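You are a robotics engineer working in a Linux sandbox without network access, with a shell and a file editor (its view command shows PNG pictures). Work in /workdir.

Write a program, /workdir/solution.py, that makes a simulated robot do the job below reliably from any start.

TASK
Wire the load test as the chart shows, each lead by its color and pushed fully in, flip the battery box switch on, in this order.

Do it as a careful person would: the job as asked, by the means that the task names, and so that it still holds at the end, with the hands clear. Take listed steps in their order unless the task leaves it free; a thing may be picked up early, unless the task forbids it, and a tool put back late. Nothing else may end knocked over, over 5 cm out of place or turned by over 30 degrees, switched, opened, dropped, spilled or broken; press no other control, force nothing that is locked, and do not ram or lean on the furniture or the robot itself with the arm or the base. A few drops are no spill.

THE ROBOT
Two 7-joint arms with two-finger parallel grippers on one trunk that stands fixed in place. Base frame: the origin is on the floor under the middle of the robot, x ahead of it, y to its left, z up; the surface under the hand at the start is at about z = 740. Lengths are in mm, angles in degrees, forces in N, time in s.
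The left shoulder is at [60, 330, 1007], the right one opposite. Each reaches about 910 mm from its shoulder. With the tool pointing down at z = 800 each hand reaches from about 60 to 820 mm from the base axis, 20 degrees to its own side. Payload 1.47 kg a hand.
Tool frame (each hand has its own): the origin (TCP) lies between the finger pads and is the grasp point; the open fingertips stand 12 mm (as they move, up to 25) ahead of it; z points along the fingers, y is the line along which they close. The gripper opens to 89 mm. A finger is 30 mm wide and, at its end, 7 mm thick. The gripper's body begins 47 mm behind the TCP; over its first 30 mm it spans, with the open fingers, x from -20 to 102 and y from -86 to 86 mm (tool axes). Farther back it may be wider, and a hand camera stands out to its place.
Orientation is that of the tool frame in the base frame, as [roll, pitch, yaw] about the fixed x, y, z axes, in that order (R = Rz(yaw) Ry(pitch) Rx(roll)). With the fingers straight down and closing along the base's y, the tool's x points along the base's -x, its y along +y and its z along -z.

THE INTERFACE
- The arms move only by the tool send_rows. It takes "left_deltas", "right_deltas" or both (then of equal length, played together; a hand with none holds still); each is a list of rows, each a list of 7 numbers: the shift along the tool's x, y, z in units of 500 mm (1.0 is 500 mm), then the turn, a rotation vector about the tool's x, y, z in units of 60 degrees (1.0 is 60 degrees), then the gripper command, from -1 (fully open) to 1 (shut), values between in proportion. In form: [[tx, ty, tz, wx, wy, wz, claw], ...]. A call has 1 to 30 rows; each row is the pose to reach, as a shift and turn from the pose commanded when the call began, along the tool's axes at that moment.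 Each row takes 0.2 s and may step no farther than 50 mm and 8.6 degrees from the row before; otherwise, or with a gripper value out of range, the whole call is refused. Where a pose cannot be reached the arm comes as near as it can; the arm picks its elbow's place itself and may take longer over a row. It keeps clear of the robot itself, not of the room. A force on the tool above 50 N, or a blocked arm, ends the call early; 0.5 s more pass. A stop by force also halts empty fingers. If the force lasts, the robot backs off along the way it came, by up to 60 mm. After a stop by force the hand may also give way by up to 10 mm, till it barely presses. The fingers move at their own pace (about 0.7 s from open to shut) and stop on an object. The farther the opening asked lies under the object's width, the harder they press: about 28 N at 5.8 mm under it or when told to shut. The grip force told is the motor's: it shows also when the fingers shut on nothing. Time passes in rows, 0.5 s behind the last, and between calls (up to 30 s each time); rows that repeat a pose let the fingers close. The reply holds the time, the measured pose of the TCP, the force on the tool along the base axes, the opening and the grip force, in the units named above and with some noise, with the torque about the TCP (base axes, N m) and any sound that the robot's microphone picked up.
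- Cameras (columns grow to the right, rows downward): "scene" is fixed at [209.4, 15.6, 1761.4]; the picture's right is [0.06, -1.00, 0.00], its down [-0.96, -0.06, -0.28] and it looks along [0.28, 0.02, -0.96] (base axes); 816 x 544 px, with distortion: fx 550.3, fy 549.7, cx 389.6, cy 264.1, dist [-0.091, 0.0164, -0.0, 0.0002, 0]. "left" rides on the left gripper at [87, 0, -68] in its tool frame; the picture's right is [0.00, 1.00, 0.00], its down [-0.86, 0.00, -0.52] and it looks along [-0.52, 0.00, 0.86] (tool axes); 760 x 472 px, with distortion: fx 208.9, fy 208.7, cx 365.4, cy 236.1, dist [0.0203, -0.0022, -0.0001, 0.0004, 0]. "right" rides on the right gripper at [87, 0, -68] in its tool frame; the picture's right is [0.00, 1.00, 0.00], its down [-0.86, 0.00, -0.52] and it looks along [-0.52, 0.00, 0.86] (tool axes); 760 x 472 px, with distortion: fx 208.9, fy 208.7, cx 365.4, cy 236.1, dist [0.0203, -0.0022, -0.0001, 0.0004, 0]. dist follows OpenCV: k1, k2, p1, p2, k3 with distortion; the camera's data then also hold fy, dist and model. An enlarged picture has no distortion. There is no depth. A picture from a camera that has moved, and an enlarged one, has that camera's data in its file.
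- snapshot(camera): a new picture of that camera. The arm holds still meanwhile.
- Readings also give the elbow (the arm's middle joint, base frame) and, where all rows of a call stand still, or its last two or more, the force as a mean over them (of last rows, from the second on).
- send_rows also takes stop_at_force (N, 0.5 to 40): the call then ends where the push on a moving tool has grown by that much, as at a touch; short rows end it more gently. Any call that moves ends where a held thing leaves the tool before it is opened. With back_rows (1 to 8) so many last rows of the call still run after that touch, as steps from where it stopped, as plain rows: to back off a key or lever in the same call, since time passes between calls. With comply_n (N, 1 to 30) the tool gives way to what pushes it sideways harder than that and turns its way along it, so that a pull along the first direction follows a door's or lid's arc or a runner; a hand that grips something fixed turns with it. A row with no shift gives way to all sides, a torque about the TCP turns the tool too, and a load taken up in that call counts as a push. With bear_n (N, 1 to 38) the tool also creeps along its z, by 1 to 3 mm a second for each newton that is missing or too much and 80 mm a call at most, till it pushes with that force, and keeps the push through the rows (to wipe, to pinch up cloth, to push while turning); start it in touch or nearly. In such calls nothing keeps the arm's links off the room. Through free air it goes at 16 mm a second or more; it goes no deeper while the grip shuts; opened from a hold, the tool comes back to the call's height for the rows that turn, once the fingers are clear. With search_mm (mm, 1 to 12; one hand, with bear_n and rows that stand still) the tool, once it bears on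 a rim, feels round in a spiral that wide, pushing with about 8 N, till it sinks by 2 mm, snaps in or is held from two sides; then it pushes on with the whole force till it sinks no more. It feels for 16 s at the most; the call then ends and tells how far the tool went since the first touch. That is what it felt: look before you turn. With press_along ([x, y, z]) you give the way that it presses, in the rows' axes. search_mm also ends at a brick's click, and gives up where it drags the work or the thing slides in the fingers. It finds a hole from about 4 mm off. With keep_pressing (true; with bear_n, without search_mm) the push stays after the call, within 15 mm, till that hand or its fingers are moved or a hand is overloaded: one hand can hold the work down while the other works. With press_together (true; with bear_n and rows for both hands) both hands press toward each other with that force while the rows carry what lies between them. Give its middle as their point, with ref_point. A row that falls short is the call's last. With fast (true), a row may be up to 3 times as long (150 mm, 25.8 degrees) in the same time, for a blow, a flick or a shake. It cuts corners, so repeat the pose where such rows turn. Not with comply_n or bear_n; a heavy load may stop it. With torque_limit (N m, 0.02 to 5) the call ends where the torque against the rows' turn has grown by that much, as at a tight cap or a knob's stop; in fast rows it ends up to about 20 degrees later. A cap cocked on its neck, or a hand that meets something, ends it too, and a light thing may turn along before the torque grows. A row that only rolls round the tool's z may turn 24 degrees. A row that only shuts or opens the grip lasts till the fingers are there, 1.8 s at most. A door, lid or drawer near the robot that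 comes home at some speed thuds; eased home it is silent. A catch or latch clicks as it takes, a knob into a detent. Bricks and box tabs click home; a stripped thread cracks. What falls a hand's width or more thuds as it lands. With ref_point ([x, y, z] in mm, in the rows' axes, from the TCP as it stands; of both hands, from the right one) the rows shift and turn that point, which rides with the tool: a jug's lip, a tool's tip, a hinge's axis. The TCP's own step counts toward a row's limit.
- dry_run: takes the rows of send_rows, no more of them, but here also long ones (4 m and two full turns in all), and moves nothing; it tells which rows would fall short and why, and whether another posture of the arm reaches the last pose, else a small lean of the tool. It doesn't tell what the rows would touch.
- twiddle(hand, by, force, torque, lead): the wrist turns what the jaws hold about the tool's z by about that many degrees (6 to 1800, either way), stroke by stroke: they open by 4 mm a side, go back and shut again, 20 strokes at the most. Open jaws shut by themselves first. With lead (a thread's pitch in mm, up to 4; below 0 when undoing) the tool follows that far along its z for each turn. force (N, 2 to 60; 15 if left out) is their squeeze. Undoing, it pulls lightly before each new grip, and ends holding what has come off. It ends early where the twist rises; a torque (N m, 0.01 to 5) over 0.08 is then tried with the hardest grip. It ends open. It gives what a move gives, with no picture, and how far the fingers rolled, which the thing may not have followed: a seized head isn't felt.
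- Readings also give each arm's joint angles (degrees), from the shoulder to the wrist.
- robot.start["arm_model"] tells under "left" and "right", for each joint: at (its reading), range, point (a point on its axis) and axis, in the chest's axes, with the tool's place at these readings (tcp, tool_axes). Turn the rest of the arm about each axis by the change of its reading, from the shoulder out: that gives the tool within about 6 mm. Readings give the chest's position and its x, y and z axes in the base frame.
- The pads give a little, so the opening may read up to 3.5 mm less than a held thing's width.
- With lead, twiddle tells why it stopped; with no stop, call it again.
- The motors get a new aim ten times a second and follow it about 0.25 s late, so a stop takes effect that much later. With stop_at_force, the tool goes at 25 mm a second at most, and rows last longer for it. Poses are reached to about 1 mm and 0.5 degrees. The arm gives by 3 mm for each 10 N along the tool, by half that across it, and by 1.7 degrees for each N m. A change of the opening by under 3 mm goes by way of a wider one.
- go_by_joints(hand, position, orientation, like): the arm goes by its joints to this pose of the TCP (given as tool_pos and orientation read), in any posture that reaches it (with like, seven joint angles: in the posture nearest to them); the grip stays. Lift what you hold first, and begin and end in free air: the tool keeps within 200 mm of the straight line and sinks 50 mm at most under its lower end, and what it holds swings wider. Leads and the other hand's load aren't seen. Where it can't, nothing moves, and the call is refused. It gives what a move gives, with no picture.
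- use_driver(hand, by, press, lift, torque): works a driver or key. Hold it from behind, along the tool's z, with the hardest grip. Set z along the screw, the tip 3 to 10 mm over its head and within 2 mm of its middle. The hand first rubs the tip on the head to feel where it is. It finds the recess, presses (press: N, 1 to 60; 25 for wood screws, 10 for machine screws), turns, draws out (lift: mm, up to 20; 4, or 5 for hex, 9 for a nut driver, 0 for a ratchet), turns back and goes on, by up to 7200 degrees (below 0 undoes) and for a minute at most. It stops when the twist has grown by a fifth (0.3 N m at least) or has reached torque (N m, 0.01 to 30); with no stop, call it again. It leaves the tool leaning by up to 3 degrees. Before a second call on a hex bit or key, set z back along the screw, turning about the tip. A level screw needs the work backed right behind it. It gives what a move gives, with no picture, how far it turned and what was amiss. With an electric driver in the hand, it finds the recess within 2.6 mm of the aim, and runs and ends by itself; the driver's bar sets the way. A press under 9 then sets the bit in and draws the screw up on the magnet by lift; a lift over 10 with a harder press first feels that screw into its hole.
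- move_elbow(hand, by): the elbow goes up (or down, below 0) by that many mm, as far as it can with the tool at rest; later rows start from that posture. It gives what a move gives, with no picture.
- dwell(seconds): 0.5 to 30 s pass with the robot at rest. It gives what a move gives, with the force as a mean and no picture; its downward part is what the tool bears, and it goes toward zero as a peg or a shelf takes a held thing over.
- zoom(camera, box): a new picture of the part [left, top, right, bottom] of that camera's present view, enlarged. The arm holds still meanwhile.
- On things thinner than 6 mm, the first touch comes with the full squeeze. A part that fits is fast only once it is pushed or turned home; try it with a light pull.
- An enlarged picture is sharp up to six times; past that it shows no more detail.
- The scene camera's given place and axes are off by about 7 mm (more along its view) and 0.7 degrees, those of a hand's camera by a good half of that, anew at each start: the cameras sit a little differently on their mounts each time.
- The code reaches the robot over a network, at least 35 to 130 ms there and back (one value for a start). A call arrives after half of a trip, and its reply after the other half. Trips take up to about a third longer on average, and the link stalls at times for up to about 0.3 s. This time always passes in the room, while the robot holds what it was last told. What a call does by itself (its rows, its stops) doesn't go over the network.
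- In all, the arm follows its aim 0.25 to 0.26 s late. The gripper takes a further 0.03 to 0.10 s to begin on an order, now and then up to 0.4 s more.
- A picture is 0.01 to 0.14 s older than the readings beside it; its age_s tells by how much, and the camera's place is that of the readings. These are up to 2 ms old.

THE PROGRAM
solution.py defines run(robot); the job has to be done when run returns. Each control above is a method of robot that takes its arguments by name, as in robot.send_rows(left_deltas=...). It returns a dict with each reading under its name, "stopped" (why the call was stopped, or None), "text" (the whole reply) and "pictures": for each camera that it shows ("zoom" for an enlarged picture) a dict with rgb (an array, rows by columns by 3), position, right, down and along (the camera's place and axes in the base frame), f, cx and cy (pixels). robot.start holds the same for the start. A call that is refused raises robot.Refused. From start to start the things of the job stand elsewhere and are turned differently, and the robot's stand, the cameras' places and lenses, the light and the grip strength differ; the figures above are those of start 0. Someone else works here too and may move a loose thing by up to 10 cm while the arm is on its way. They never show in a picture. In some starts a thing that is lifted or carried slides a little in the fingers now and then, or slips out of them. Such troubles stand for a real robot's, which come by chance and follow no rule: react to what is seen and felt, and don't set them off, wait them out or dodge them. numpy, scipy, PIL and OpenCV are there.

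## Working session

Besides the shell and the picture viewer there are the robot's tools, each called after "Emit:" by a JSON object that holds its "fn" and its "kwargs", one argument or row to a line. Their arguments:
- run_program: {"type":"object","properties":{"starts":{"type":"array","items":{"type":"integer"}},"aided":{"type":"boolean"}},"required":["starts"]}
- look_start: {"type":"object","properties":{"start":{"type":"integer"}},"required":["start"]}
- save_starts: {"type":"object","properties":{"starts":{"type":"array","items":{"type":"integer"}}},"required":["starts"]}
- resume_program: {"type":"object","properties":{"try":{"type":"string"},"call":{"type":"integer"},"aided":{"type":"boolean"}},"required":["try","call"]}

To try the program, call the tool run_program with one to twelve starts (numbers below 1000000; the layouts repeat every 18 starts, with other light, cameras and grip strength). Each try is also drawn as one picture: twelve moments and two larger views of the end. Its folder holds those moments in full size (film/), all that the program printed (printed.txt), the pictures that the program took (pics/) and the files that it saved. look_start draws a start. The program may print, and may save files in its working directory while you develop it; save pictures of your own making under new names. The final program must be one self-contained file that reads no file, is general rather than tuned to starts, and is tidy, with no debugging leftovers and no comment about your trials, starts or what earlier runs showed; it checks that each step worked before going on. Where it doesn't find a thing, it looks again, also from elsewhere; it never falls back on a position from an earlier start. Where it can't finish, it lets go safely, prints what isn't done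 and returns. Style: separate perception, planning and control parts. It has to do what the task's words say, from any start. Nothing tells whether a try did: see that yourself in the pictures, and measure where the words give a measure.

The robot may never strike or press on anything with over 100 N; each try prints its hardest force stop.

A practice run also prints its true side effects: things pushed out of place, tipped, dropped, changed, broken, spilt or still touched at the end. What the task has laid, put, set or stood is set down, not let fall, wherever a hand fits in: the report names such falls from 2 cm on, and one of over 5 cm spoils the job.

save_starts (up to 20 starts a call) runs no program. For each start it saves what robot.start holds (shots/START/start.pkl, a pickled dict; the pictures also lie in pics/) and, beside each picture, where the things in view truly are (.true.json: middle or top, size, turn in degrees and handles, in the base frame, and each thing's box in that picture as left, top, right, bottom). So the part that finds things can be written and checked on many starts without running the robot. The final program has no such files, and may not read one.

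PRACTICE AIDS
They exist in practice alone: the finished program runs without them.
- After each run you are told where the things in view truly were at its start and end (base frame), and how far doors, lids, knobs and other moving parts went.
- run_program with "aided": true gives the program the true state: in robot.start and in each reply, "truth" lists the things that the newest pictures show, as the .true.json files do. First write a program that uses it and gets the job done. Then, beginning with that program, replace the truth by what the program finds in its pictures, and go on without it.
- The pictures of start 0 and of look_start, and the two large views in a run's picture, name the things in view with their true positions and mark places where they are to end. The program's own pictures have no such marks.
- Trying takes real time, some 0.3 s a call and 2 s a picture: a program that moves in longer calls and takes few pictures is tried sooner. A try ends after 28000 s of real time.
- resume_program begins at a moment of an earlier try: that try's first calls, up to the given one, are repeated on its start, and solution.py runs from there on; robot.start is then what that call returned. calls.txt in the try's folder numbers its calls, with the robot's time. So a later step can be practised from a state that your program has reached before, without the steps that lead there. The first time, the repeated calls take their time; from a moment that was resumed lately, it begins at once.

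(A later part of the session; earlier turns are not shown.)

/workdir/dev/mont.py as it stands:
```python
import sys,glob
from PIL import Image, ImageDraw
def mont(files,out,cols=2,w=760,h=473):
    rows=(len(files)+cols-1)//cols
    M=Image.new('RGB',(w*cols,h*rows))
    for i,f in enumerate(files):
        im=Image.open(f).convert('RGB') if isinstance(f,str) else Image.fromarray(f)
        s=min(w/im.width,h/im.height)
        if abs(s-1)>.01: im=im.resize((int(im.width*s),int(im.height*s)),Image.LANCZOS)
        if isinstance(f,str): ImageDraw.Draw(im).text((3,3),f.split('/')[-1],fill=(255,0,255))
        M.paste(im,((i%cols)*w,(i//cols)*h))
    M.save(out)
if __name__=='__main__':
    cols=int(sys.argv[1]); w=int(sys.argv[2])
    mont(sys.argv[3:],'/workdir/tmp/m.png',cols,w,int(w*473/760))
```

View /workdir/tmp/m.png

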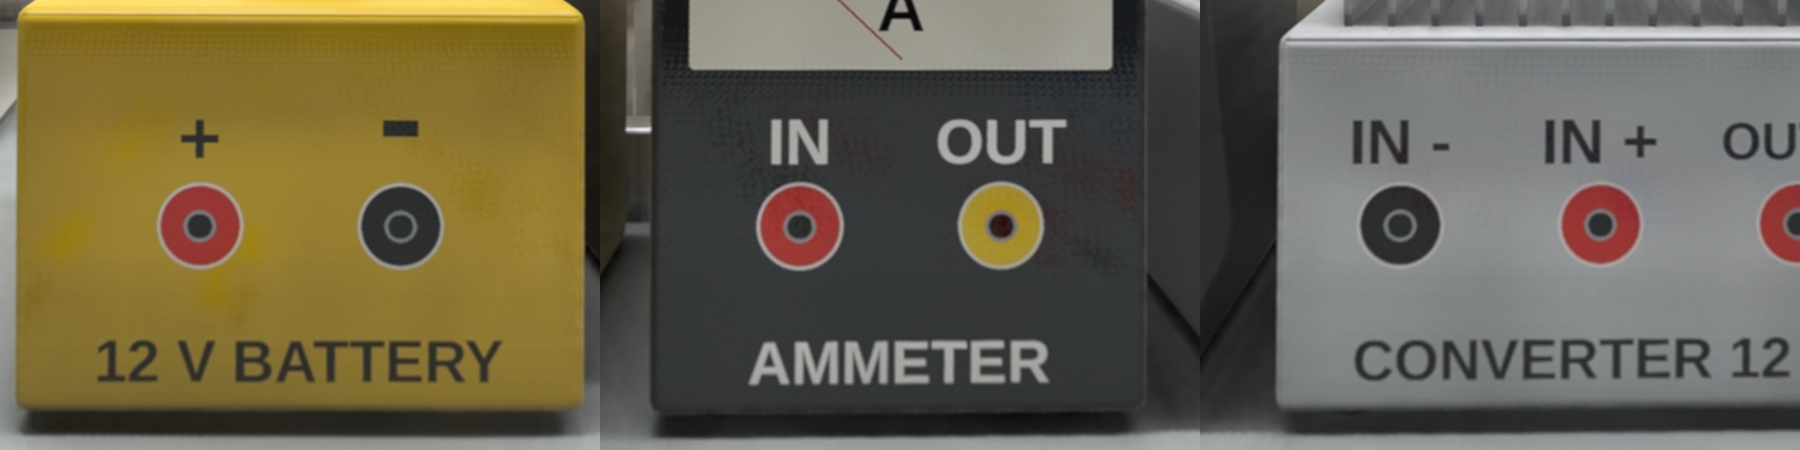

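```bash
cd /workdir; cat > src/00_head.py <<'EOF'
"""Wire the converter load test as its chart shows, then switch the battery box on.

Lengths are in mm, angles in degrees, forces in N.  The parts of this file:
  1. the job and the measures of its things
  2. perception: pictures in, places out
  3. planning: places in, choices out
  4. control: the motions, and the checks that follow each of them
"""
from dataclasses import dataclass, field
from itertools import permutations, product

import cv2
import numpy as np
from scipy import ndimage
from scipy.optimize import least_squares, minimize
from scipy.spatial.transform import Rotation

# ======================================================================================
# 1. The job and the measures of its things
# ======================================================================================

# The boxes, from the left, and their sockets, from the left, with the colour of each.
SOCKETS = {
    "battery": (("+", "red"), ("-", "black")),
    "ammeter": (("IN", "red"), ("OUT", "yellow")),
    "converter": (("IN-", "black"), ("IN+", "red"), ("OUT+", "red"), ("OUT-", "black")),
    "load": (("+", "red"), ("-", "black")),
}
CHART = {
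    "red": (("battery", "+"), ("ammeter", "IN")),
    "black": (("battery", "-"), ("converter", "IN-")),
    "yellow": (("ammeter", "OUT"), ("converter", "IN+")),
    "orange": (("converter", "OUT+"), ("load", "+")),
    "blue": (("converter", "OUT-"), ("load", "-")),
}
BOX_WIDTH = {"battery": 113.0, "ammeter": 98.0, "converter": 168.0, "load": 108.0}
BOX_GAP = 35.0              # about this much lies between two boxes
SOCKET_PITCH = 40.0
SOCKET_HEIGHT = 41.0        # over the table
HOLE_RING, DISC_RADIUS = 2.8, 7.9

TABLE = 740.0
UP = np.array([0.0, 0.0, 1.0])
SIDE = {"left": 1.0, "right": -1.0}
FULL_GAP = 89.0
HAND_CAMERA = np.array([87.0, 0.0, -68.0])      # in the tool's frame


def heading(yaw, pitch=0.0):
    """The unit vector that points to this side and this much upward."""
    yaw, pitch = np.radians([yaw, pitch])
    return np.array([np.cos(yaw) * np.cos(pitch), np.sin(yaw) * np.cos(pitch), np.sin(pitch)])


def yaw_of(vector):
    return float(np.degrees(np.arctan2(vector[1], vector[0])))


def wrap(angle):
    return (angle + 180.0) % 360.0 - 180.0


def norm(vector):
    return np.linalg.norm(vector, axis=-1)


def tool_axes(yaw, tilt, roll=0.0):
    """A tool that points down, its camera looking toward yaw, its fingers tilted forward."""
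    lean = Rotation.from_euler("ZXY", [yaw, roll, -tilt], degrees=True).as_matrix()
    return lean @ np.diag([-1.0, 1.0, -1.0])


def turn_matrix(rotation_vector):
    return cv2.Rodrigues(np.radians(np.asarray(rotation_vector, float)))[0]


def turn_vector(matrix):
    return Rotation.from_matrix(matrix).as_rotvec(degrees=True)


def between(start, end, stride, swing=7.0):
    """Poses on the straight way from start to end, no more than stride and swing apart."""
    shift, turn = end[0] - start[0], turn_vector(start[1].T @ end[1])
    count = int(max(1, np.ceil(norm(shift) / stride), np.ceil(norm(turn) / swing)))
    return [(start[0] + shift * part, start[1] @ turn_matrix(turn * part))
            for part in np.arange(1, count + 1) / count]


EOF
cat > src/10_view.py <<'EOF'
# ======================================================================================
# 2. Perception
# ======================================================================================

class View:
    """A picture and its camera; mount is how the camera truly sits (a shift and a turn)."""

    def __init__(self, picture, mount=np.zeros(6)):
        self.picture, self.rgb = picture, np.asarray(picture["rgb"])
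        given = np.stack([picture["right"], picture["down"], picture["along"]], axis=1)
        given = Rotation.from_matrix(given).as_matrix()
        self.place = np.asarray(picture["position"], float) + given @ mount[:3]
        self.axes = given @ turn_matrix(mount[3:])
        self.focal = np.array([picture["f"], picture.get("fy", picture["f"])], float)
        self.centre = np.array([picture["cx"], picture["cy"]], float)
        self.lens = np.asarray(picture.get("dist", np.zeros(5)), float)

    def _distorted(self, flat):
        k1, k2, p1, p2, k3 = self.lens
        x, y = flat[..., 0], flat[..., 1]
        r2 = np.minimum(x * x + y * y, 6.0)
        radial = 1 + r2 * (k1 + r2 * (k2 + r2 * k3))
        return np.stack([x * radial + 2 * p1 * x * y + p2 * (r2 + 2 * x * x),
                         y * radial + 2 * p2 * x * y + p1 * (r2 + 2 * y * y)], axis=-1)

    def pixels(self, points):
        local = (np.asarray(points, float) - self.place) @ self.axes
        flat = local[..., :2] / np.maximum(local[..., 2:], 1.0)
        return (self._distorted(flat) if self.lens.any() else flat) * self.focal + self.centre

    def rays(self, pixels):
        seen = (np.asarray(pixels, float) - self.centre) / self.focal
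        flat = seen
        for _ in range(8 if self.lens.any() else 0):
            flat = flat + seen - self._distorted(flat)
        ray = np.concatenate([flat, np.ones_like(flat[..., :1])], axis=-1) @ self.axes.T
        return ray / norm(ray)[..., None]

    def slide(self, points, origin, normal=UP):
        """The points, moved along their lines of sight into a plane."""
        ray = np.asarray(points, float) - self.place
        return self.place + ray * (((origin - self.place) @ normal) / (ray @ normal))[..., None]

    def shows(self, points):
        pixels = self.pixels(points)
        return np.all((pixels >= 0) & (pixels <= np.array(self.rgb.shape[1::-1]) - 1), axis=-1)

    def sample(self, points, image=None):
        """What the picture (or an image laid over it) holds at a 2-D array of points."""
        image = self.rgb if image is None else image
        pixels = self.pixels(points).astype(np.float32)
        return cv2.remap(image, pixels, None, cv2.INTER_LINEAR,
                         borderMode=cv2.BORDER_REPLICATE).astype(np.float32)


def lattice(origin, across, columns, down, rows):
    """Points in a plane, as an array of rows by columns."""
    return origin + np.asarray(rows)[:, None, None] * down + np.asarray(columns)[None, :, None] * across


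def peak_of(curves):
    """Where each curve (last axis) is highest, in fractions of an index."""
    index = np.clip(curves.argmax(axis=-1), 1, curves.shape[-1] - 2)
    before, top, after = (np.take_along_axis(curves, (index + k)[..., None], -1)[..., 0] for k in (-1, 0, 1))
    return index + np.clip(0.5 * (after - before) / np.maximum(2 * top - before - after, 1e-6), -1, 1)


def colour_masks(rgb):
    """For each lead's colour but black, the pixels that have it."""
    hue, saturation, value = np.moveaxis(cv2.cvtColor(np.float32(rgb) / 255, cv2.COLOR_RGB2HSV), -1, 0)
    vivid = (saturation > 0.38) & (saturation * value > 0.09)
    return {"red": vivid & ((hue > 340) | (hue < 12)),
            "orange": vivid & (hue >= 12) & (hue < 36),
            "yellow": vivid & (hue >= 36) & (hue < 68),
            "blue": vivid & (hue > 205) & (hue < 245)}


EOF
cat > src/11_boxes.py <<'EOF'
# ---- The boxes -------------------------------------------------------------------------

@dataclass
class Box:
    """A box's front: the middle of its row of sockets, and the way that plugs go in."""
    name: str
    middle: np.ndarray
    yaw: float

    @property
    def inward(self):
        return heading(self.yaw)

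    @property
    def leftward(self):
        return heading(self.yaw + 90)

    @property
    def sockets(self):
        count = len(SOCKETS[self.name])
        return self.middle + np.outer((count - 1) / 2 - np.arange(count), self.leftward) * SOCKET_PITCH

    def socket(self, label):
        return self.sockets[[name for name, _ in SOCKETS[self.name]].index(label)]

    def front(self, margin):
        """The corners of the part of the front that lies within margin of the sockets."""
        return np.array([end + self.leftward * side * margin + UP * rise * margin
                         for end, side in zip(self.sockets[[0, -1]], (1, -1)) for rise in (-1, 1)])

    def neighbour(self, name):
        """Where the next box to the right is to be expected."""
        step = (BOX_WIDTH[self.name] + BOX_WIDTH[name]) / 2 + BOX_GAP
        return Box(name, self.middle - self.leftward * step, self.yaw)


def yellow_boxes(view):
    """Rough fronts of the large yellow things in a view, the nearest first."""
    cell = 4.0
    points = lattice(UP * TABLE, heading(90), np.arange(-700, 700, cell), heading(0), np.arange(200, 1000, cell))
    yellow = colour_masks(view.sample(points))["yellow"] & view.shows(points)
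    labels, count = ndimage.label(ndimage.binary_opening(yellow, np.ones((7, 7))))
    fronts = []
    for label in range(1, count + 1):
        blob = points[labels == label]
        if len(blob) * cell ** 2 > 4000:
            foot = blob[blob[:, 0] < blob[:, 0].min() + 25]
            fronts.append(Box("battery", foot.mean(axis=0) + [-15.0, 0.0, SOCKET_HEIGHT], 0.0))
    return sorted(fronts, key=lambda box: box.middle[0])


def socket_pattern(cell):
    """How a socket looks in blue light (two bright rings), and the radius of each cell."""
    steps = np.arange(-round(9 / cell), round(9 / cell) + 1) * cell
    radius = np.hypot(*np.meshgrid(steps, steps))
    rings = 0.6 * np.exp(-((radius - HOLE_RING) / 0.7) ** 2) + np.exp(-((radius - DISC_RADIUS - 0.4) / 0.8) ** 2)
    return np.float32(rings), radius


def disc_centre(view, point, leftward):
    """The centre of the socket's disc near a point, by its rim; None where there is no rim."""
    angles, radii = np.linspace(0, 2 * np.pi, 48, endpoint=False), np.arange(5.6, 10.4, 0.1)
    spokes = np.outer(np.cos(angles), leftward) + np.outer(np.sin(angles), UP)
    terms = np.stack([np.cos(angles), np.sin(angles), np.cos(2 * angles), np.sin(2 * angles),
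                      np.ones_like(angles)], axis=1)
    for _ in range(2):
        blue = view.sample(point + spokes[:, None] * radii[None, :, None])[..., 2]
        rim = radii[0] + 0.1 * peak_of(ndimage.gaussian_filter1d(blue, 2.5, axis=1, order=1))
        miss = rim - np.median(rim)
        for slack in (1.0, 0.5, 0.25, 0.15):
            weight = 1 / (1 + (miss / slack) ** 2)
            shape = np.linalg.lstsq(terms * weight[:, None], rim * weight, rcond=None)[0]
            miss = rim - terms @ shape
        point = point + shape[0] * leftward + shape[1] * UP
    return point if np.mean(np.abs(miss) < 0.25) > 0.85 else None


def disc_colour(view, point, leftward):
    angles = np.linspace(0, 2 * np.pi, 24, endpoint=False)
    ring = point + 5.4 * (np.outer(np.cos(angles), leftward) + np.outer(np.sin(angles), UP))
    masks = colour_masks(np.median(view.sample(ring[None]), axis=1, keepdims=True))
    return "yellow" if masks["yellow"].any() else "red" if masks["red"].any() else "black"


def find_box(view, guess, margin):
    """The box whose sockets lie within margin of the guess, with their pixels; or None."""
    cell, reach = 0.3, margin + 10
    half = norm(guess.sockets[0] - guess.middle) + reach
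    points = lattice(guess.middle, guess.leftward, np.arange(-half, half, cell), UP, np.arange(-reach, reach, cell))
    rings, radius = socket_pattern(cell)
    match = cv2.matchTemplate(view.sample(points)[..., 2], rings, cv2.TM_CCOEFF_NORMED,
                              mask=np.float32(radius < DISC_RADIUS + 0.8))
    match = np.pad(np.nan_to_num(match, posinf=0, neginf=0), len(rings) // 2)
    peaks = np.argwhere((match == ndimage.maximum_filter(match, 25)) & (match > 0.25))
    discs = []
    for row, column in sorted(peaks, key=lambda peak: -match[tuple(peak)])[:16]:
        centre = disc_centre(view, points[row, column], guess.leftward)
        if centre is not None and view.shows(centre):
            discs.append((view.slide(centre, guess.middle), disc_colour(view, centre, guess.leftward)))
    choices = [[place for place, colour in discs if colour == wanted] for _, wanted in SOCKETS[guess.name]]
    for places in map(np.array, product(*choices)):
        box = Box(guess.name, places.mean(axis=0), wrap(yaw_of(places[0] - places[-1]) - 90))
        if norm(box.sockets - places).max() < 1.2 * len(places) and abs(wrap(box.yaw - guess.yaw)) < 30:
            return box, view.pixels(places)
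    return None


def calibrate(sightings, boxes):
    """Fit a hand camera's mount and the boxes to sightings (picture, box name, socket pixels)."""
    names = sorted({name for _, name, _ in sightings})

    def unpack(values):
        return values[:6], {name: Box(name, np.array([x, y, values[6]]), yaw)
                            for name, (x, y, yaw) in zip(names, values[7:].reshape(-1, 3))}

    def misses(values):
        mount, fitted = unpack(values)
        terms = [mount / [4, 4, 4, 0.5, 0.5, 0.5]]
        for picture, name, pixels in sightings:
            view, sockets = View(picture, mount), fitted[name].sockets
            miss = (view.pixels(sockets) - pixels) / view.focal * norm(sockets - view.place)[:, None]
            terms += [miss.mean(axis=0) / 0.15, (miss - miss.mean(axis=0)).ravel() / 0.04]
        return np.concatenate(terms)

    first = np.concatenate([np.zeros(6), [TABLE + SOCKET_HEIGHT]]
                           + [[*boxes[name].middle[:2], boxes[name].yaw] for name in names])
    fit = least_squares(misses, first, loss="soft_l1", f_scale=2.0)
    return (*unpack(fit.x), float(np.sqrt(np.mean(fit.fun ** 2))))


EOF
cat > src/20_arm.py <<'EOF'
# ======================================================================================
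# 3. Planning
# ======================================================================================

class Arm:
    """An arm's kinematics, to foresee where the joints go as the tool moves."""

    ELBOW_OUT = np.array([-50.0, 52.0, 80.0, 115.0, -60.0, 62.0, -125.0])

    def __init__(self, model, chest, chest_axes):
        chest, chest_axes = np.asarray(chest, float), np.asarray(chest_axes, float)
        self.rest, self.limits = np.array(model["at"], float), np.array(model["range"], float)
        self.points = chest + np.array(model["point"]) @ chest_axes
        self.axes = np.array(model["axis"]) @ chest_axes
        self.tool = (chest + np.array(model["tcp"]) @ chest_axes, (np.array(model["tool_axes"]) @ chest_axes).T)

    def chain(self, joints):
        """The tool's pose, and a point and the axis of each joint."""
        turn, shift, points, axes = np.eye(3), np.zeros(3), [], []
        for point, axis, change in zip(self.points, self.axes, joints - self.rest):
            points.append(turn @ point + shift)
            axes.append(turn @ axis)
            own = turn_matrix(axis * change)
            shift, turn = shift + turn @ (point - own @ point), turn @ own
        return (turn @ self.tool[0] + shift, turn @ self.tool[1]), np.array(points), np.array(axes)

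    def _toward(self, joints, goal):
        """The least change of the free joints that brings the tool toward a pose."""
        pose, points, axes = self.chain(joints)
        rates = np.vstack([np.radians(np.cross(axes, pose[0] - points)).T, 5 * axes.T])
        miss = np.concatenate([goal[0] - pose[0], 5 * turn_vector(goal[1] @ pose[1].T)])
        low, high = self.limits.T + np.array([[2.0], [-2.0]])
        for _ in range(2):
            moved = joints + rates.T @ np.linalg.solve(rates @ rates.T + 0.05 * np.eye(6), miss)
            stuck = ((moved < low) & (joints <= low)) | ((moved > high) & (joints >= high))
            if not stuck.any():
                break
            rates = rates * ~stuck
        return np.clip(moved, low, high), norm(miss)

    def follow(self, joints, poses):
        """The joints after straight moves through the poses; None where the arm can't follow."""
        for goal in poses:
            for pose in between(self.chain(joints)[0], goal, 40.0, 10.0) + [goal] * 3:
                joints, miss = self._toward(joints, pose)
            if miss > 1.0 or joints[3] < 32.0:
                return None
        return joints


EOF
cat > src/30_hand.py <<'EOF'
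# ======================================================================================
# 4. Control
# ======================================================================================

class Setback(Exception):
    """A step did not work."""


class Hand:
    """One arm with its gripper and its camera."""

    def __init__(self, robot, name):
        start = robot.start
        self.robot, self.name, self.reading = robot, name, start
        self.arm = Arm(start["arm_model"][name], start["chest position"], start["chest axes"])
        self.aim = self.pose
        self.opening = self.gap
        self.mount = np.zeros(6)
        self.boxes = {}
        self._first = (self.pose, View(start["pictures"][name]))

    def _read(self, key):
        return np.array(self.reading[f"{self.name}_{key}"], float)

    @property
    def pose(self):
        return self._read("tool_pos"), Rotation.from_euler("xyz", self._read("orientation"), degrees=True).as_matrix()

    @property
    def joints(self):
        return self._read("joint angles")

    @property
    def force(self):
        return self._read("wrist_force")

    @property
    def gap(self):
        return float(self._read("finger_gap"))

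    def move(self, *poses, opening=None, stride=35.0, rest=0, **options):
        """Go straight through the poses, stride mm a row; tell why it stopped, if it did."""
        self.opening = self.opening if opening is None else opening
        claw = float(np.clip(1 - 2 * self.opening / FULL_GAP, -1, 1))
        way = []
        for start, end in zip((self.aim,) + poses, poses or (self.aim,)):
            way += between(start, end, stride)
        way += way[-1:] * rest
        for first in range(0, len(way), 30):
            place, axes = self.aim
            rows = [[*map(float, axes.T @ (p - place) / 500), *map(float, turn_vector(axes.T @ a) / 60), claw]
                    for p, a in way[first:first + 30]]
            self.reading = self.robot.send_rows(**{f"{self.name}_deltas": rows}, **options)
            self.aim = way[first:first + 30][-1]
            if self.reading["stopped"] or "bear_n" in options or norm(self.aim[0] - self.pose[0]) > 15:
                self.aim = self.pose
                return self.reading["stopped"] or (None if "bear_n" in options else "out of reach")
        return None

    def go(self, *poses, **options):
        """A move through free air."""
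        stopped = self.move(*poses, **options)
        if stopped:
            raise Setback(f"the {self.name} hand was stopped: {stopped}")

    def shifted(self, shift):
        return self.aim[0] + shift, self.aim[1]

    def take_posture(self, pose):
        """Go to a pose in free air with the elbow out, far from the joints' limits."""
        joints = self.arm.follow(Arm.ELBOW_OUT, [pose])
        self.reading = self.robot.go_by_joints(
            hand=self.name, position=pose[0].tolist(), like=joints.tolist(),
            orientation=Rotation.from_matrix(pose[1]).as_euler("xyz", degrees=True).tolist())
        self.aim = pose if norm(pose[0] - self.pose[0]) < 5 else self.pose

    def snapshot(self):
        return View(self.robot.snapshot(camera=self.name)["pictures"][self.name], self.mount)

    def zoom(self, points):
        """An enlarged picture that holds these points."""
        (place, axes), first = self._first
        pixels = View(first.picture, self.mount).pixels((points - self.pose[0]) @ self.pose[1] @ axes.T + place)
        frame = np.array(first.rgb.shape[1::-1], float)
        size = frame * np.clip((np.ptp(pixels, axis=0) / frame).max(), 1 / 6, 1.0)
        corner = np.clip((pixels.min(axis=0) + pixels.max(axis=0) - size) / 2, 0, frame - size)
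        box = [int(round(edge)) for edge in (*corner, *(corner + size))]
        return View(self.robot.zoom(camera=self.name, box=box)["pictures"]["zoom"], self.mount)


EOF
cat > dev/e3.py <<'EOF'
def viewing_pose(point, yaw, tilt, distance, roll=0.):
    axes = tool_axes(yaw, tilt, roll)
    sight = np.array([-np.sin(np.radians(50)), 0, np.cos(np.radians(50))])
    return point - axes @ (HAND_CAMERA + distance * sight), axes

def run(robot):
    np.set_printoptions(precision=2,suppress=True,linewidth=200)
    hands = {n: Hand(robot, n) for n in SIDE}
    park = {n: (np.array([330., 400 * SIDE[n], 1050.]), tool_axes(0, 10)) for n in SIDE}
    for n,h in hands.items():
        h.go((np.array([380., 260 * SIDE[n], 1080.]), tool_axes(0, 10)))
        h.take_posture((np.array([380., 260 * SIDE[n], 1080.]), tool_axes(0, 10)))
        print(h.reading['text'][-300:], h.joints)
    L,R=hands['left'],hands['right']
    R.go(park['right'])
    for g in yellow_boxes(L.snapshot()):
        f=find_box(L.zoom(g.front(50)),g,40); print(g,f)
        if f: break
    box=f[0]; boxes={}
    for h,names in ((L,['battery','ammeter','converter']),(R,['load','converter'])):
        S=[]; s=SIDE[h.name]
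        for name in names:
            box=boxes.get(name) or (box if box.name==name else box.neighbour(name))
            for yaw,tilt,dist in ((0,8,260),(30*s,22,250),(-28*s,0,230))[:3 if name!='battery' else 2]+((0,8,190),):
                pose=viewing_pose(box.middle,box.yaw+yaw,tilt,dist)
                if h.arm.follow(h.joints,[pose]) is None: print('skip'); continue
                h.go(pose,rest=2)
                v=h.zoom(box.front(35)); f=find_box(v,box,28); print(name,yaw,tilt,h.joints,h.pose[0]-pose[0],f and f[0])
                if f: box=boxes[name]=f[0]; S.append((v.picture,name,f[1]))
            h.go(viewing_pose(box.middle,box.yaw,8,260))
        h.mount,h.boxes,rms=calibrate(S,boxes); print(h.mount,h.boxes,rms)
        if h is L:
            # fingers against the table, small moves
            p=boxes['ammeter'].middle+[-150,0,40]
            h.go((p,tool_axes(0,8)),opening=22,rest=3); 
            for d in ([0,.3,0],[0,.3,0],[0,-.3,0],[0,-.3,0],[0,-1,0],[0,1,0],[0,0,.3],[0,0,.3],[0,0,-.3],[0,0,-.3],[0,0,-1],[0,0,1],[5,0,0],[5,0,0],[5,0,0],[-15,0,0]):
                h.go(h.shifted(np.array(d))); print(d,h.pose[0]-h.aim[0],turn_vector(h.aim[1].T@h.pose[1]))
        p=boxes['ammeter' if h is L else 'load'].middle+[-130,30,60]
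        h.go((p,tool_axes(0,0)),opening=22,rest=3); 
        h.zoom(h.pose[0]+np.array([[0,20,20],[0,-20,20]])@h.pose[1].T)
        h.go((p+[20,0,60],tool_axes(0,8)),opening=89,rest=2); h.snapshot()
        h.go(park[h.name])
EOF
cat > dev/wrap.py <<'EOF'

# ---- development recorder (not part of the final program)
import pickle as _pickle, time as _time
_run = run
class _Recorder:
    def __init__(s, robot):
        s._r = robot; s.start = robot.start; s.Refused = robot.Refused; s.log = [dict(call='start', kw={}, reply=s._slim(robot.start))]
    def _slim(s, r):
        d = {k: v for k, v in r.items() if k != 'pictures'}
        d['pictures'] = {c: {k: (cv2.imencode('.png', np.asarray(v), [cv2.IMWRITE_PNG_COMPRESSION, 1])[1] if k == 'rgb' else v) for k, v in p.items()} for c, p in r.get('pictures', {}).items()}
        return d
    def __getattr__(s, name):
        f = getattr(s._r, name)
        def call(**kw):
            r = f(**kw); s.log.append(dict(call=name, kw=kw, reply=s._slim(r))); return r
        return call
def run(robot):
    global REC
    REC = _Recorder(robot); t = _time.time(); c = _time.process_time()
    try: _run(REC)
    finally:
        _pickle.dump(REC.log, open('log.pkl', 'wb')); print('real', round(_time.time() - t), 'cpu', round(_time.process_time() - c))
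EOF
cat src/*.py dev/e3.py dev/wrap.py > solution.py
```

```text
(no output)
```

Emit:
{"fn": "run_program", "kwargs": {
  "starts": [3,8,16],
  "aided": true
}}

```text
start 3: the program crashed; ended at 13 s after 7 calls; force stops 0; side effects: none; picture: runs/005_start3/film.png
truly, at the start (base frame, mm): black banana lead middle [300.0, 117.0, 742.0]; black rig plug middle [411.0, 141.0, 745.0], turned 89.0 degrees; black rig plug middle [410.0, 89.0, 745.0], turned 89.0 degrees; red banana lead middle [332.0, -26.0, 746.0]; red rig plug middle [436.0, 15.0, 745.0], turned 100.0 degrees; red rig plug middle [445.0, -35.0, 745.0], turned 99.0 degrees; yellow banana lead middle [299.0, 200.0, 742.0]; yellow rig plug middle [381.0, 279.0, 745.0], turned 121.0 degrees; yellow rig plug middle [408.0, 234.0, 745.0], turned 121.0 degrees; orange banana lead middle [266.0, -132.0, 742.0]; orange rig plug middle [375.0, -165.0, 745.0], turned 60.0 degrees; orange rig plug middle [349.0, -210.0, 745.0], turned 60.0 degrees; blue banana lead middle [260.0, -38.0, 742.0]; blue rig plug middle [373.0, -54.0, 745.0], turned 69.0 degrees; blue rig plug middle [354.0, -102.0, 745.0], turned 69.0 degrees; battery box switch middle [508.0, 234.0, 827.0], turned to -12.0 degrees (shut -12.0, open 12.0)
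truly, at the end (base frame, mm): black banana lead middle [300.0, 117.0, 742.0]; black rig plug middle [411.0, 141.0, 745.0], turned 89.0 degrees; black rig plug middle [410.0, 89.0, 745.0], turned 89.0 degrees; red banana lead middle [332.0, -26.0, 746.0]; red rig plug middle [436.0, 15.0, 745.0], turned 100.0 degrees; red rig plug middle [445.0, -35.0, 745.0], turned 99.0 degrees; yellow banana lead middle [299.0, 200.0, 742.0]; yellow rig plug middle [381.0, 279.0, 745.0], turned 121.0 degrees; yellow rig plug middle [408.0, 234.0, 745.0], turned 121.0 degrees; orange banana lead middle [266.0, -132.0, 742.0]; orange rig plug middle [375.0, -165.0, 745.0], turned 60.0 degrees; orange rig plug middle [349.0, -210.0, 745.0], turned 60.0 degrees; blue banana lead middle [260.0, -38.0, 742.0]; blue rig plug middle [373.0, -54.0, 745.0], turned 69.0 degrees; blue rig plug middle [354.0, -102.0, 745.0], turned 69.0 degrees; battery box switch middle [508.0, 234.0, 827.0], turned to -12.0 degrees (shut -12.0, open 12.0)
truly, parts that move: battery box switch turns from -12 (shut) to 12 (open) degrees: -12 at the start, -12 to -12 on the way, -12 at the end
.0, 0.1]
right_ft_torque: [0.01, 0.0, 0.03]
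right_finger_gap: 88.7
right_grasp_force: 0.1
right_joint angles: [50.7, -16.1, -12.4, 106.4, -3.4, 89.4, -141.1]
right_elbow: [48.9, -364.3, 1303.0]
chest position: [-0.0, 0.1, 1006.7]
chest axes: [[1.0, 0.0001, 0.0], [-0.0001, 1.0, 0.0], [0.0, 0.0, 1.0]] [ -94.8   59.9  140.3  130.2  -42.3   94.9 -125.6]
ght_ft_torque: [0.03, -0.01, 0.01]
right_finger_gap: 88.7
right_grasp_force: 0.0
right_joint angles: [-95.2, 59.6, 140.5, 130.3, -42.2, 94.7, -125.9]
right_elbow: [70.9, -564.5, 1191.9]
chest position: [-0.1, -0.0, 1006.7]
chest axes: [[1.0, -0.0001, 0.0001], [0.0001, 1.0, 0.0], [-0.0001, 0.0, 1.0]] [ -95.2   59.6  140.5  130.3  -42.2   94.7 -125.9]
Box(name='battery', middle=array([484.01, 243.67, 781.  ]), yaw=0.0) None
real 20 cpu 0
Traceback (most recent call last):
  File "solution.py", line 497, in run
    try: _run(REC)
         ~~~~^^^^^
  File "solution.py", line 454, in run
    box=f[0]; boxes={}
        ~^^^
TypeError: 'NoneType' object is not subscriptable

start 8: the program ran to its end; ended at 96 s after 77 calls; force stops 0; side effects: none; picture: runs/005_start8/film.png
truly, at the start (base frame, mm): black banana lead middle [500.0, 101.0, 742.0]; black rig plug middle [614.0, 89.0, 745.0], turned 71.0 degrees; black rig plug middle [597.0, 40.0, 745.0], turned 71.0 degrees; red banana lead middle [498.0, -11.0, 742.0]; red rig plug middle [612.0, -5.0, 745.0], turned 80.0 degrees; red rig plug middle [603.0, -56.0, 745.0], turned 80.0 degrees; yellow banana lead middle [480.0, 211.0, 742.0]; yellow rig plug middle [590.0, 241.0, 745.0], turned 92.0 degrees; yellow rig plug middle [592.0, 189.0, 745.0], turned 92.0 degrees; orange banana lead middle [426.0, -296.0, 743.0]; orange rig plug middle [502.0, -211.0, 746.0], turned 127.0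 degrees; orange rig plug middle [532.0, -253.0, 745.0], turned 125.0 degrees; blue banana lead middle [505.0, -202.0, 742.0]; blue rig plug middle [605.0, -148.0, 745.0], turned 105.0 degrees; blue rig plug middle [619.0, -198.0, 745.0], turned 105.0 degrees; battery box switch middle [727.0, 173.0, 827.0], turned to -12.0 degrees (shut -12.0, open 12.0)
truly, at the end (base frame, mm): black banana lead middle [500.0, 101.0, 742.0]; black rig plug middle [614.0, 89.0, 745.0], turned 71.0 degrees; black rig plug middle [597.0, 40.0, 745.0], turned 71.0 degrees; red banana lead middle [498.0, -11.0, 742.0]; red rig plug middle [612.0, -5.0, 745.0], turned 80.0 degrees; red rig plug middle [603.0, -56.0, 745.0], turned 80.0 degrees; yellow banana lead middle [480.0, 211.0, 742.0]; yellow rig plug middle [590.0, 241.0, 745.0], turned 92.0 degrees; yellow rig plug middle [592.0, 189.0, 745.0], turned 92.0 degrees; orange banana lead middle [426.0, -296.0, 743.0]; orange rig plug middle [502.0, -211.0, 746.0], turned 127.0 degrees; orange rig plug middle [532.0, -253.0, 745.0], turned 125.0 degrees; blue banana lead middle [505.0, -202.0, 742.0]; blue rig plug middle [605.0, -148.0, 745.0], turned 105.0 degrees; blue rig plug middle [619.0, -198.0, 745.0], turned 105.0 degrees; battery box switch middle [727.0, 173.0, 827.0], turned to -12.0 degrees (shut -12.0, open 12.0)
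truly, parts that move: battery box switch turns from -12 (shut) to 12 (open) degrees: -12 at the start, -12 to -12 on the way, -12 at the end
r': Box(name='converter', middle=array([ 700.29, -109.22,  783.27]), yaw=np.float64(-3.376538026050398))} 0.4535197873943456
[0, 0.3, 0] [ 1.04 -1.21 -0.4 ] [ 0.29 -0.1  -0.1 ]
[0, 0.3, 0] [ 0.24 -0.61  0.6 ] [ 0.29 -0.1  -0.1 ]
[0, -0.3, 0] [ 0.44 -0.21  0.5 ] [ 0.29 -0.1  -0.1 ]
[0, -0.3, 0] [0.44 0.09 0.5 ] [ 0.29 -0.1  -0.1 ]
[0, -1, 0] [0.14 0.29 0.6 ] [ 0.29 -0.1  -0.1 ]
[0, 1, 0] [0.54 0.49 0.4 ] [ 0.29 -0.1  -0.1 ]
[0, 0, 0.3] [0.54 0.49 0.1 ] [ 0.29 -0.1  -0.1 ]
[0, 0, 0.3] [ 0.54  0.39 -0.2 ] [ 0.29 -0.1  -0.1 ]
[0, 0, -0.3] [ 0.54  0.49 -0.9 ] [ 0.29 -0.1  -0.1 ]
[0, 0, -0.3] [ 0.44  0.19 -0.6 ] [ 0.29 -0.1  -0.1 ]
[0, 0, -1] [ 0.34  0.49 -0.6 ] [ 0.29 -0.1  -0.1 ]
[0, 0, 1] [ 0.44  0.09 -0.7 ] [ 0.29 -0.1  -0.1 ]
[5, 0, 0] [ 0.74 -0.11 -0.4 ] [ 0.29 -0.1  -0.1 ]
[5, 0, 0] [ 1.24 -0.11  0.1 ] [ 0.29 -0.1  -0.1 ]
[5, 0, 0] [-0.06 -0.21 -0.4 ] [ 0.29 -0.1  -0.1 ]
[-15, 0, 0] [-0.96  0.19 -0.8 ] [ 0.29 -0.2  -0.1 ]
load 0 8 [ -65.7   67.6   92.9  117.9  -75.5   77.5 -124.4] [-0.24  2.83 -0.15] Box(name='load', middle=array([ 697.14, -268.77,  781.  ]), yaw=-0.8972403485498148)
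load -30.0 22 [-49.4  61.4  83.5 118.8 -89.8  74.4 -78.4] [1.41 1.98 0.1 ] Box(name='load', middle=array([ 693.51, -263.08,  781.  ]), yaw=-1.329489314262048)
load 28.0 0 [ -57.    69.9   89.   100.2  -70.4   85.4 -164.4] [ 0.79 -0.29 -0.44] Box(name='load', middle=array([ 699.88, -270.32,  781.  ]), yaw=-0.7787736189911243)
load 0 8 [ -54.6   70.    83.8  104.3  -77.7   74.2 -131.1] [-0.68 -0.77 -1.05] Box(name='load', middle=array([ 697.73, -268.24,  781.  ]), yaw=-0.8763138914875981)
converter 0 8 [ -37.7   65.    86.7  105.2  -74.2   77.9 -110.7] [-1.39 -1.49 -0.55] Box(name='converter', middle=array([ 693.83, -109.01,  781.  ]), yaw=-3.6748820038919234)
converter -30.0 22 [-17.2  60.9  74.4  98.7 -83.6  79.5 -68.1] [ 0.2   1.03 -0.4 ] Box(name='converter', middle=array([ 689.65, -102.91,  781.  ]), yaw=-4.12841241623812)
converter 28.0 0 [ -35.5   69.2   86.2   93.4  -69.4   85.2 -147.6] [-0.39  0.4  -1.34] Box(name='converter', middle=array([ 695.84, -110.46,  781.  ]), yaw=-3.594636989856326)
converter 0 8 [ -30.7   69.    80.2   93.9  -76.6   75.9 -115.3] [0.44 1.45 1.25] None
[ 0.08  0.2  -3.07 -0.09  0.3  -0.4 ] {'converter': Box(name='converter', middle=array([ 699.57, -107.27,  779.16]), yaw=np.float64(-3.177790697348735)), 'load': Box(name='load', middle=array([ 703.53, -266.8 ,  779.16]), yaw=np.float64(-0.35659680459263965))} 0.41054653401138846
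real 135 cpu 2

start 16: the program ran to its end; ended at 94 s after 77 calls; force stops 0; side effects: none; picture: runs/005_start16/film.png
truly, at the start (base frame, mm): black banana lead middle [479.0, 77.0, 742.0]; black rig plug middle [591.0, 94.0, 745.0], turned 85.0 degrees; black rig plug middle [587.0, 43.0, 745.0], turned 85.0 degrees; red banana lead middle [433.0, -50.0, 742.0]; red rig plug middle [546.0, -38.0, 745.0], turned 83.0 degrees; red rig plug middle [540.0, -90.0, 745.0], turned 83.0 degrees; yellow banana lead middle [460.0, 228.0, 742.0]; yellow rig plug middle [570.0, 258.0, 745.0], turned 92.0 degrees; yellow rig plug middle [571.0, 206.0, 745.0], turned 92.0 degrees; orange banana lead middle [461.0, -254.0, 742.0]; orange rig plug middle [575.0, -255.0, 745.0], turned 76.0 degrees; orange rig plug middle [563.0, -306.0, 745.0], turned 76.0 degrees; blue banana lead middle [476.0, -160.0, 742.0]; blue rig plug middle [588.0, -137.0, 745.0], turned 88.0 degrees; blue rig plug middle [587.0, -189.0, 745.0], turned 88.0 degrees; battery box switch middle [663.0, 180.0, 827.0], turned to -12.0 degrees (shut -12.0, open 12.0)
truly, at the end (base frame, mm): black banana lead middle [479.0, 77.0, 742.0]; black rig plug middle [591.0, 94.0, 745.0], turned 85.0 degrees; black rig plug middle [587.0, 43.0, 745.0], turned 85.0 degrees; red banana lead middle [433.0, -50.0, 742.0]; red rig plug middle [546.0, -38.0, 745.0], turned 83.0 degrees; red rig plug middle [540.0, -90.0, 745.0], turned 83.0 degrees; yellow banana lead middle [460.0, 228.0, 742.0]; yellow rig plug middle [570.0, 258.0, 745.0], turned 92.0 degrees; yellow rig plug middle [571.0, 206.0, 745.0], turned 92.0 degrees; orange banana lead middle [461.0, -254.0,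 742.0]; orange rig plug middle [575.0, -255.0, 745.0], turned 76.0 degrees; orange rig plug middle [563.0, -306.0, 745.0], turned 76.0 degrees; blue banana lead middle [476.0, -160.0, 742.0]; blue rig plug middle [588.0, -137.0, 745.0], turned 88.0 degrees; blue rig plug middle [587.0, -189.0, 745.0], turned 88.0 degrees; battery box switch middle [663.0, 180.0, 827.0], turned to -12.0 degrees (shut -12.0, open 12.0)
truly, parts that move: battery box switch turns from -12 (shut) to 12 (open) degrees: -12 at the start, -12 to -12 on the way, -12 at the end
31))} 0.6012537475516629
[0, 0.3, 0] [ 0.38 -1.44 -3.7 ] [ 0.09  0.1  -0.1 ]
[0, 0.3, 0] [ 0.78 -0.64 -2.4 ] [ 0.09 -0.   -0.1 ]
[0, -0.3, 0] [ 0.88 -0.54 -1.6 ] [ 0.09  0.1  -0.1 ]
[0, -0.3, 0] [ 0.88 -0.34 -1.6 ] [ 0.09  0.1  -0.1 ]
[0, -1, 0] [ 0.38  0.06 -1.5 ] [ 0.09  0.1  -0.1 ]
[0, 1, 0] [ 0.28 -1.24 -0.5 ] [ 0.1 -0.  -0. ]
[0, 0, 0.3] [ 0.28 -1.14 -0.8 ] [ 0.09  0.1  -0.1 ]
[0, 0, 0.3] [ 0.78 -0.14 -1.1 ] [ 0.09  0.1  -0.1 ]
[0, 0, -0.3] [ 0.78 -0.14 -0.8 ] [ 0.09  0.1  -0.1 ]
[0, 0, -0.3] [-0.12  0.36 -1.5 ] [ 0.09  0.1  -0.1 ]
[0, 0, -1] [-0.12  0.26 -0.5 ] [ 0.09  0.1  -0.1 ]
[0, 0, 1] [-0.12  0.26 -1.4 ] [ 0.09  0.1  -0.1 ]
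[5, 0, 0] [ 0.28 -0.74 -0.7 ] [ 0.09  0.1  -0.1 ]
[5, 0, 0] [-0.02 -1.14 -0.9 ] [ 0.1  0.1 -0. ]
[5, 0, 0] [-0.32 -1.24 -0.6 ] [ 0.1  0.1 -0. ]
[-15, 0, 0] [ 0.68  0.36 -1.3 ] [ 0.09 -0.   -0.1 ]
load 0 8 [ -71.1   69.    95.5  124.   -76.1   78.  -126.4] [-0.89 -1.53 -1.25] Box(name='load', middle=array([ 666.11, -269.5 ,  781.  ]), yaw=-0.3534711176866665)
load -30.0 22 [-54.3  60.9  86.9 125.8 -89.7  75.2 -76.2] [-1.03 -0.31  0.9 ] Box(name='load', middle=array([ 668.06, -273.72,  781.  ]), yaw=-0.7417675283014376)
load 28.0 0 [ -62.3   70.2   91.3  106.   -70.4   85.8 -164. ] [1.02 0.07 0.46] Box(name='load', middle=array([ 665.24, -267.74,  781.  ]), yaw=-0.12068440156980387)
load 0 8 [ -59.6   69.8   86.2  112.4  -79.    74.2 -128. ] [ 0.17  0.7  -1.15] Box(name='load', middle=array([ 666.76, -269.83,  781.  ]), yaw=-0.37615486332282444)
converter 0 8 [ -42.3   64.4   89.7  112.5  -73.9   77.4 -110.3] [ 1.82 -0.73  1.35] Box(name='converter', middle=array([ 665.84, -109.87,  781.  ]), yaw=-0.36063335448494627)
converter -30.0 22 [-22.5  59.3  77.6 107.6 -84.5  78.3 -66.7] [-0.17  0.44 -0.5 ] Box(name='converter', middle=array([ 668.02, -113.94,  781.  ]), yaw=-0.7274801665315067)
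converter 28.0 0 [ -40.7   68.7   87.9   99.4  -69.3   84.7 -149.9] [ 0.65  0.21 -0.44] Box(name='converter', middle=array([ 665.27, -107.69,  781.  ]), yaw=-0.09694671305737756)
converter 0 8 [ -35.7   67.7   81.9  102.5  -76.8   74.4 -115.2] [-1.66 -0.52  0.25] Box(name='converter', middle=array([ 666.58, -109.88,  781.  ]), yaw=-0.34606686894673544)
[ 1.1  -2.49  3.84 -0.2  -0.13 -0.2 ] {'converter': Box(name='converter', middle=array([ 661.23, -108.99,  780.69]), yaw=np.float64(0.10059181579149468)), 'load': Box(name='load', middle=array([ 661.54, -268.91,  780.69]), yaw=np.float64(0.09805057496000022))} 0.49250629876958707
real 136 cpu 2
```

```bash
cd /workdir; grep -hE "^\[.*\{" runs/005_start{8,16}/printed.txt | sed 's/np.float64//g; s/Box(name=//g; s/middle=array//g'; grep -h None runs/005*/printed.txt; cat > dev/lib.py <<'EOF'
import glob, pickle, sys, os
sys.path.insert(0,'/workdir/dev')
from mont import mont
exec(''.join(open(f).read() for f in sorted(glob.glob('/workdir/src/*.py'))))
np.set_printoptions(precision=2,suppress=True,linewidth=200)
def load(run):
    return pickle.load(open(glob.glob(f'/workdir/runs/{run}/log.pkl')[0],'rb'))
def picture(e,c=None):
    p=dict(e['reply']['pictures'][c] if c else list(e['reply']['pictures'].values())[0]); p['rgb']=cv2.imdecode(p['rgb'],1); return p
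def pics(L): return [i for i,e in enumerate(L) if e['call'] in('zoom','snapshot')]
EOF
cat > tmp/a.py <<'EOF'
exec(open('/workdir/dev/lib.py').read())
o=[]
L=load('005_start3'); o+=[picture(L[i])['rgb'] for i in pics(L)]
for r in ('005_start8','005_start16'):
    L=load(r); I=pics(L)
    for k,i in enumerate(I):
        if L[i]['call']=='snapshot' and k: o+=[picture(L[I[k-1]])['rgb']]
    if r=='005_start8': o+=[picture(L[I[-3]])['rgb'],picture(L[I[-1]])['rgb'],picture(L[I[-5]])['rgb']]
mont(o,'tmp/m.png',3,600,373)
EOF
python3 tmp/a.py
```

```text
[-0.78 -3.12 -6.29  0.01 -0.09  0.1 ] {'ammeter': 'ammeter', ([711.99,  47.29, 783.27]), yaw=(0.17160600712573848)), 'battery': 'battery', ([702.63, 170.47, 783.27]), yaw=(2.7063920877396286)), 'converter': 'converter', ([ 700.29, -109.22,  783.27]), yaw=(-3.376538026050398))} 0.4535197873943456
[ 0.08  0.2  -3.07 -0.09  0.3  -0.4 ] {'converter': 'converter', ([ 699.57, -107.27,  779.16]), yaw=(-3.177790697348735)), 'load': 'load', ([ 703.53, -266.8 ,  779.16]), yaw=(-0.35659680459263965))} 0.41054653401138846
[-6.36  0.15 -2.12  0.15  0.   -0.01] {'ammeter': 'ammeter', ([655.47,  50.81, 785.4 ]), yaw=(-2.1333643910341253)), 'battery': 'battery', ([638.88, 174.39, 785.4 ]), yaw=(9.977864929555007)), 'converter': 'converter', ([ 660.96, -109.15,  785.4 ]), yaw=(-0.0905550506803031))} 0.6012537475516629
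[ 1.1  -2.49  3.84 -0.2  -0.13 -0.2 ] {'converter': 'converter', ([ 661.23, -108.99,  780.69]), yaw=(0.10059181579149468)), 'load': 'load', ([ 661.54, -268.91,  780.69]), yaw=(0.09805057496000022))} 0.49250629876958707
converter 0 8 [   9.8   63.9   57.3   66.2  -59.4   71.1 -114.8] [-1.15 -0.   -0.85] None
Box(name='battery', middle=array([484.01, 243.67, 781.  ]), yaw=0.0) None
TypeError: 'NoneType' object is not subscriptable
converter 0 8 [  14.6   69.7   57.5   51.8  -60.    74.9 -125. ] [-0.66  0.1   0.35] None
converter 0 8 [ -30.7   69.    80.2   93.9  -76.6   75.9 -115.3] [0.44 1.45 1.25] None
```

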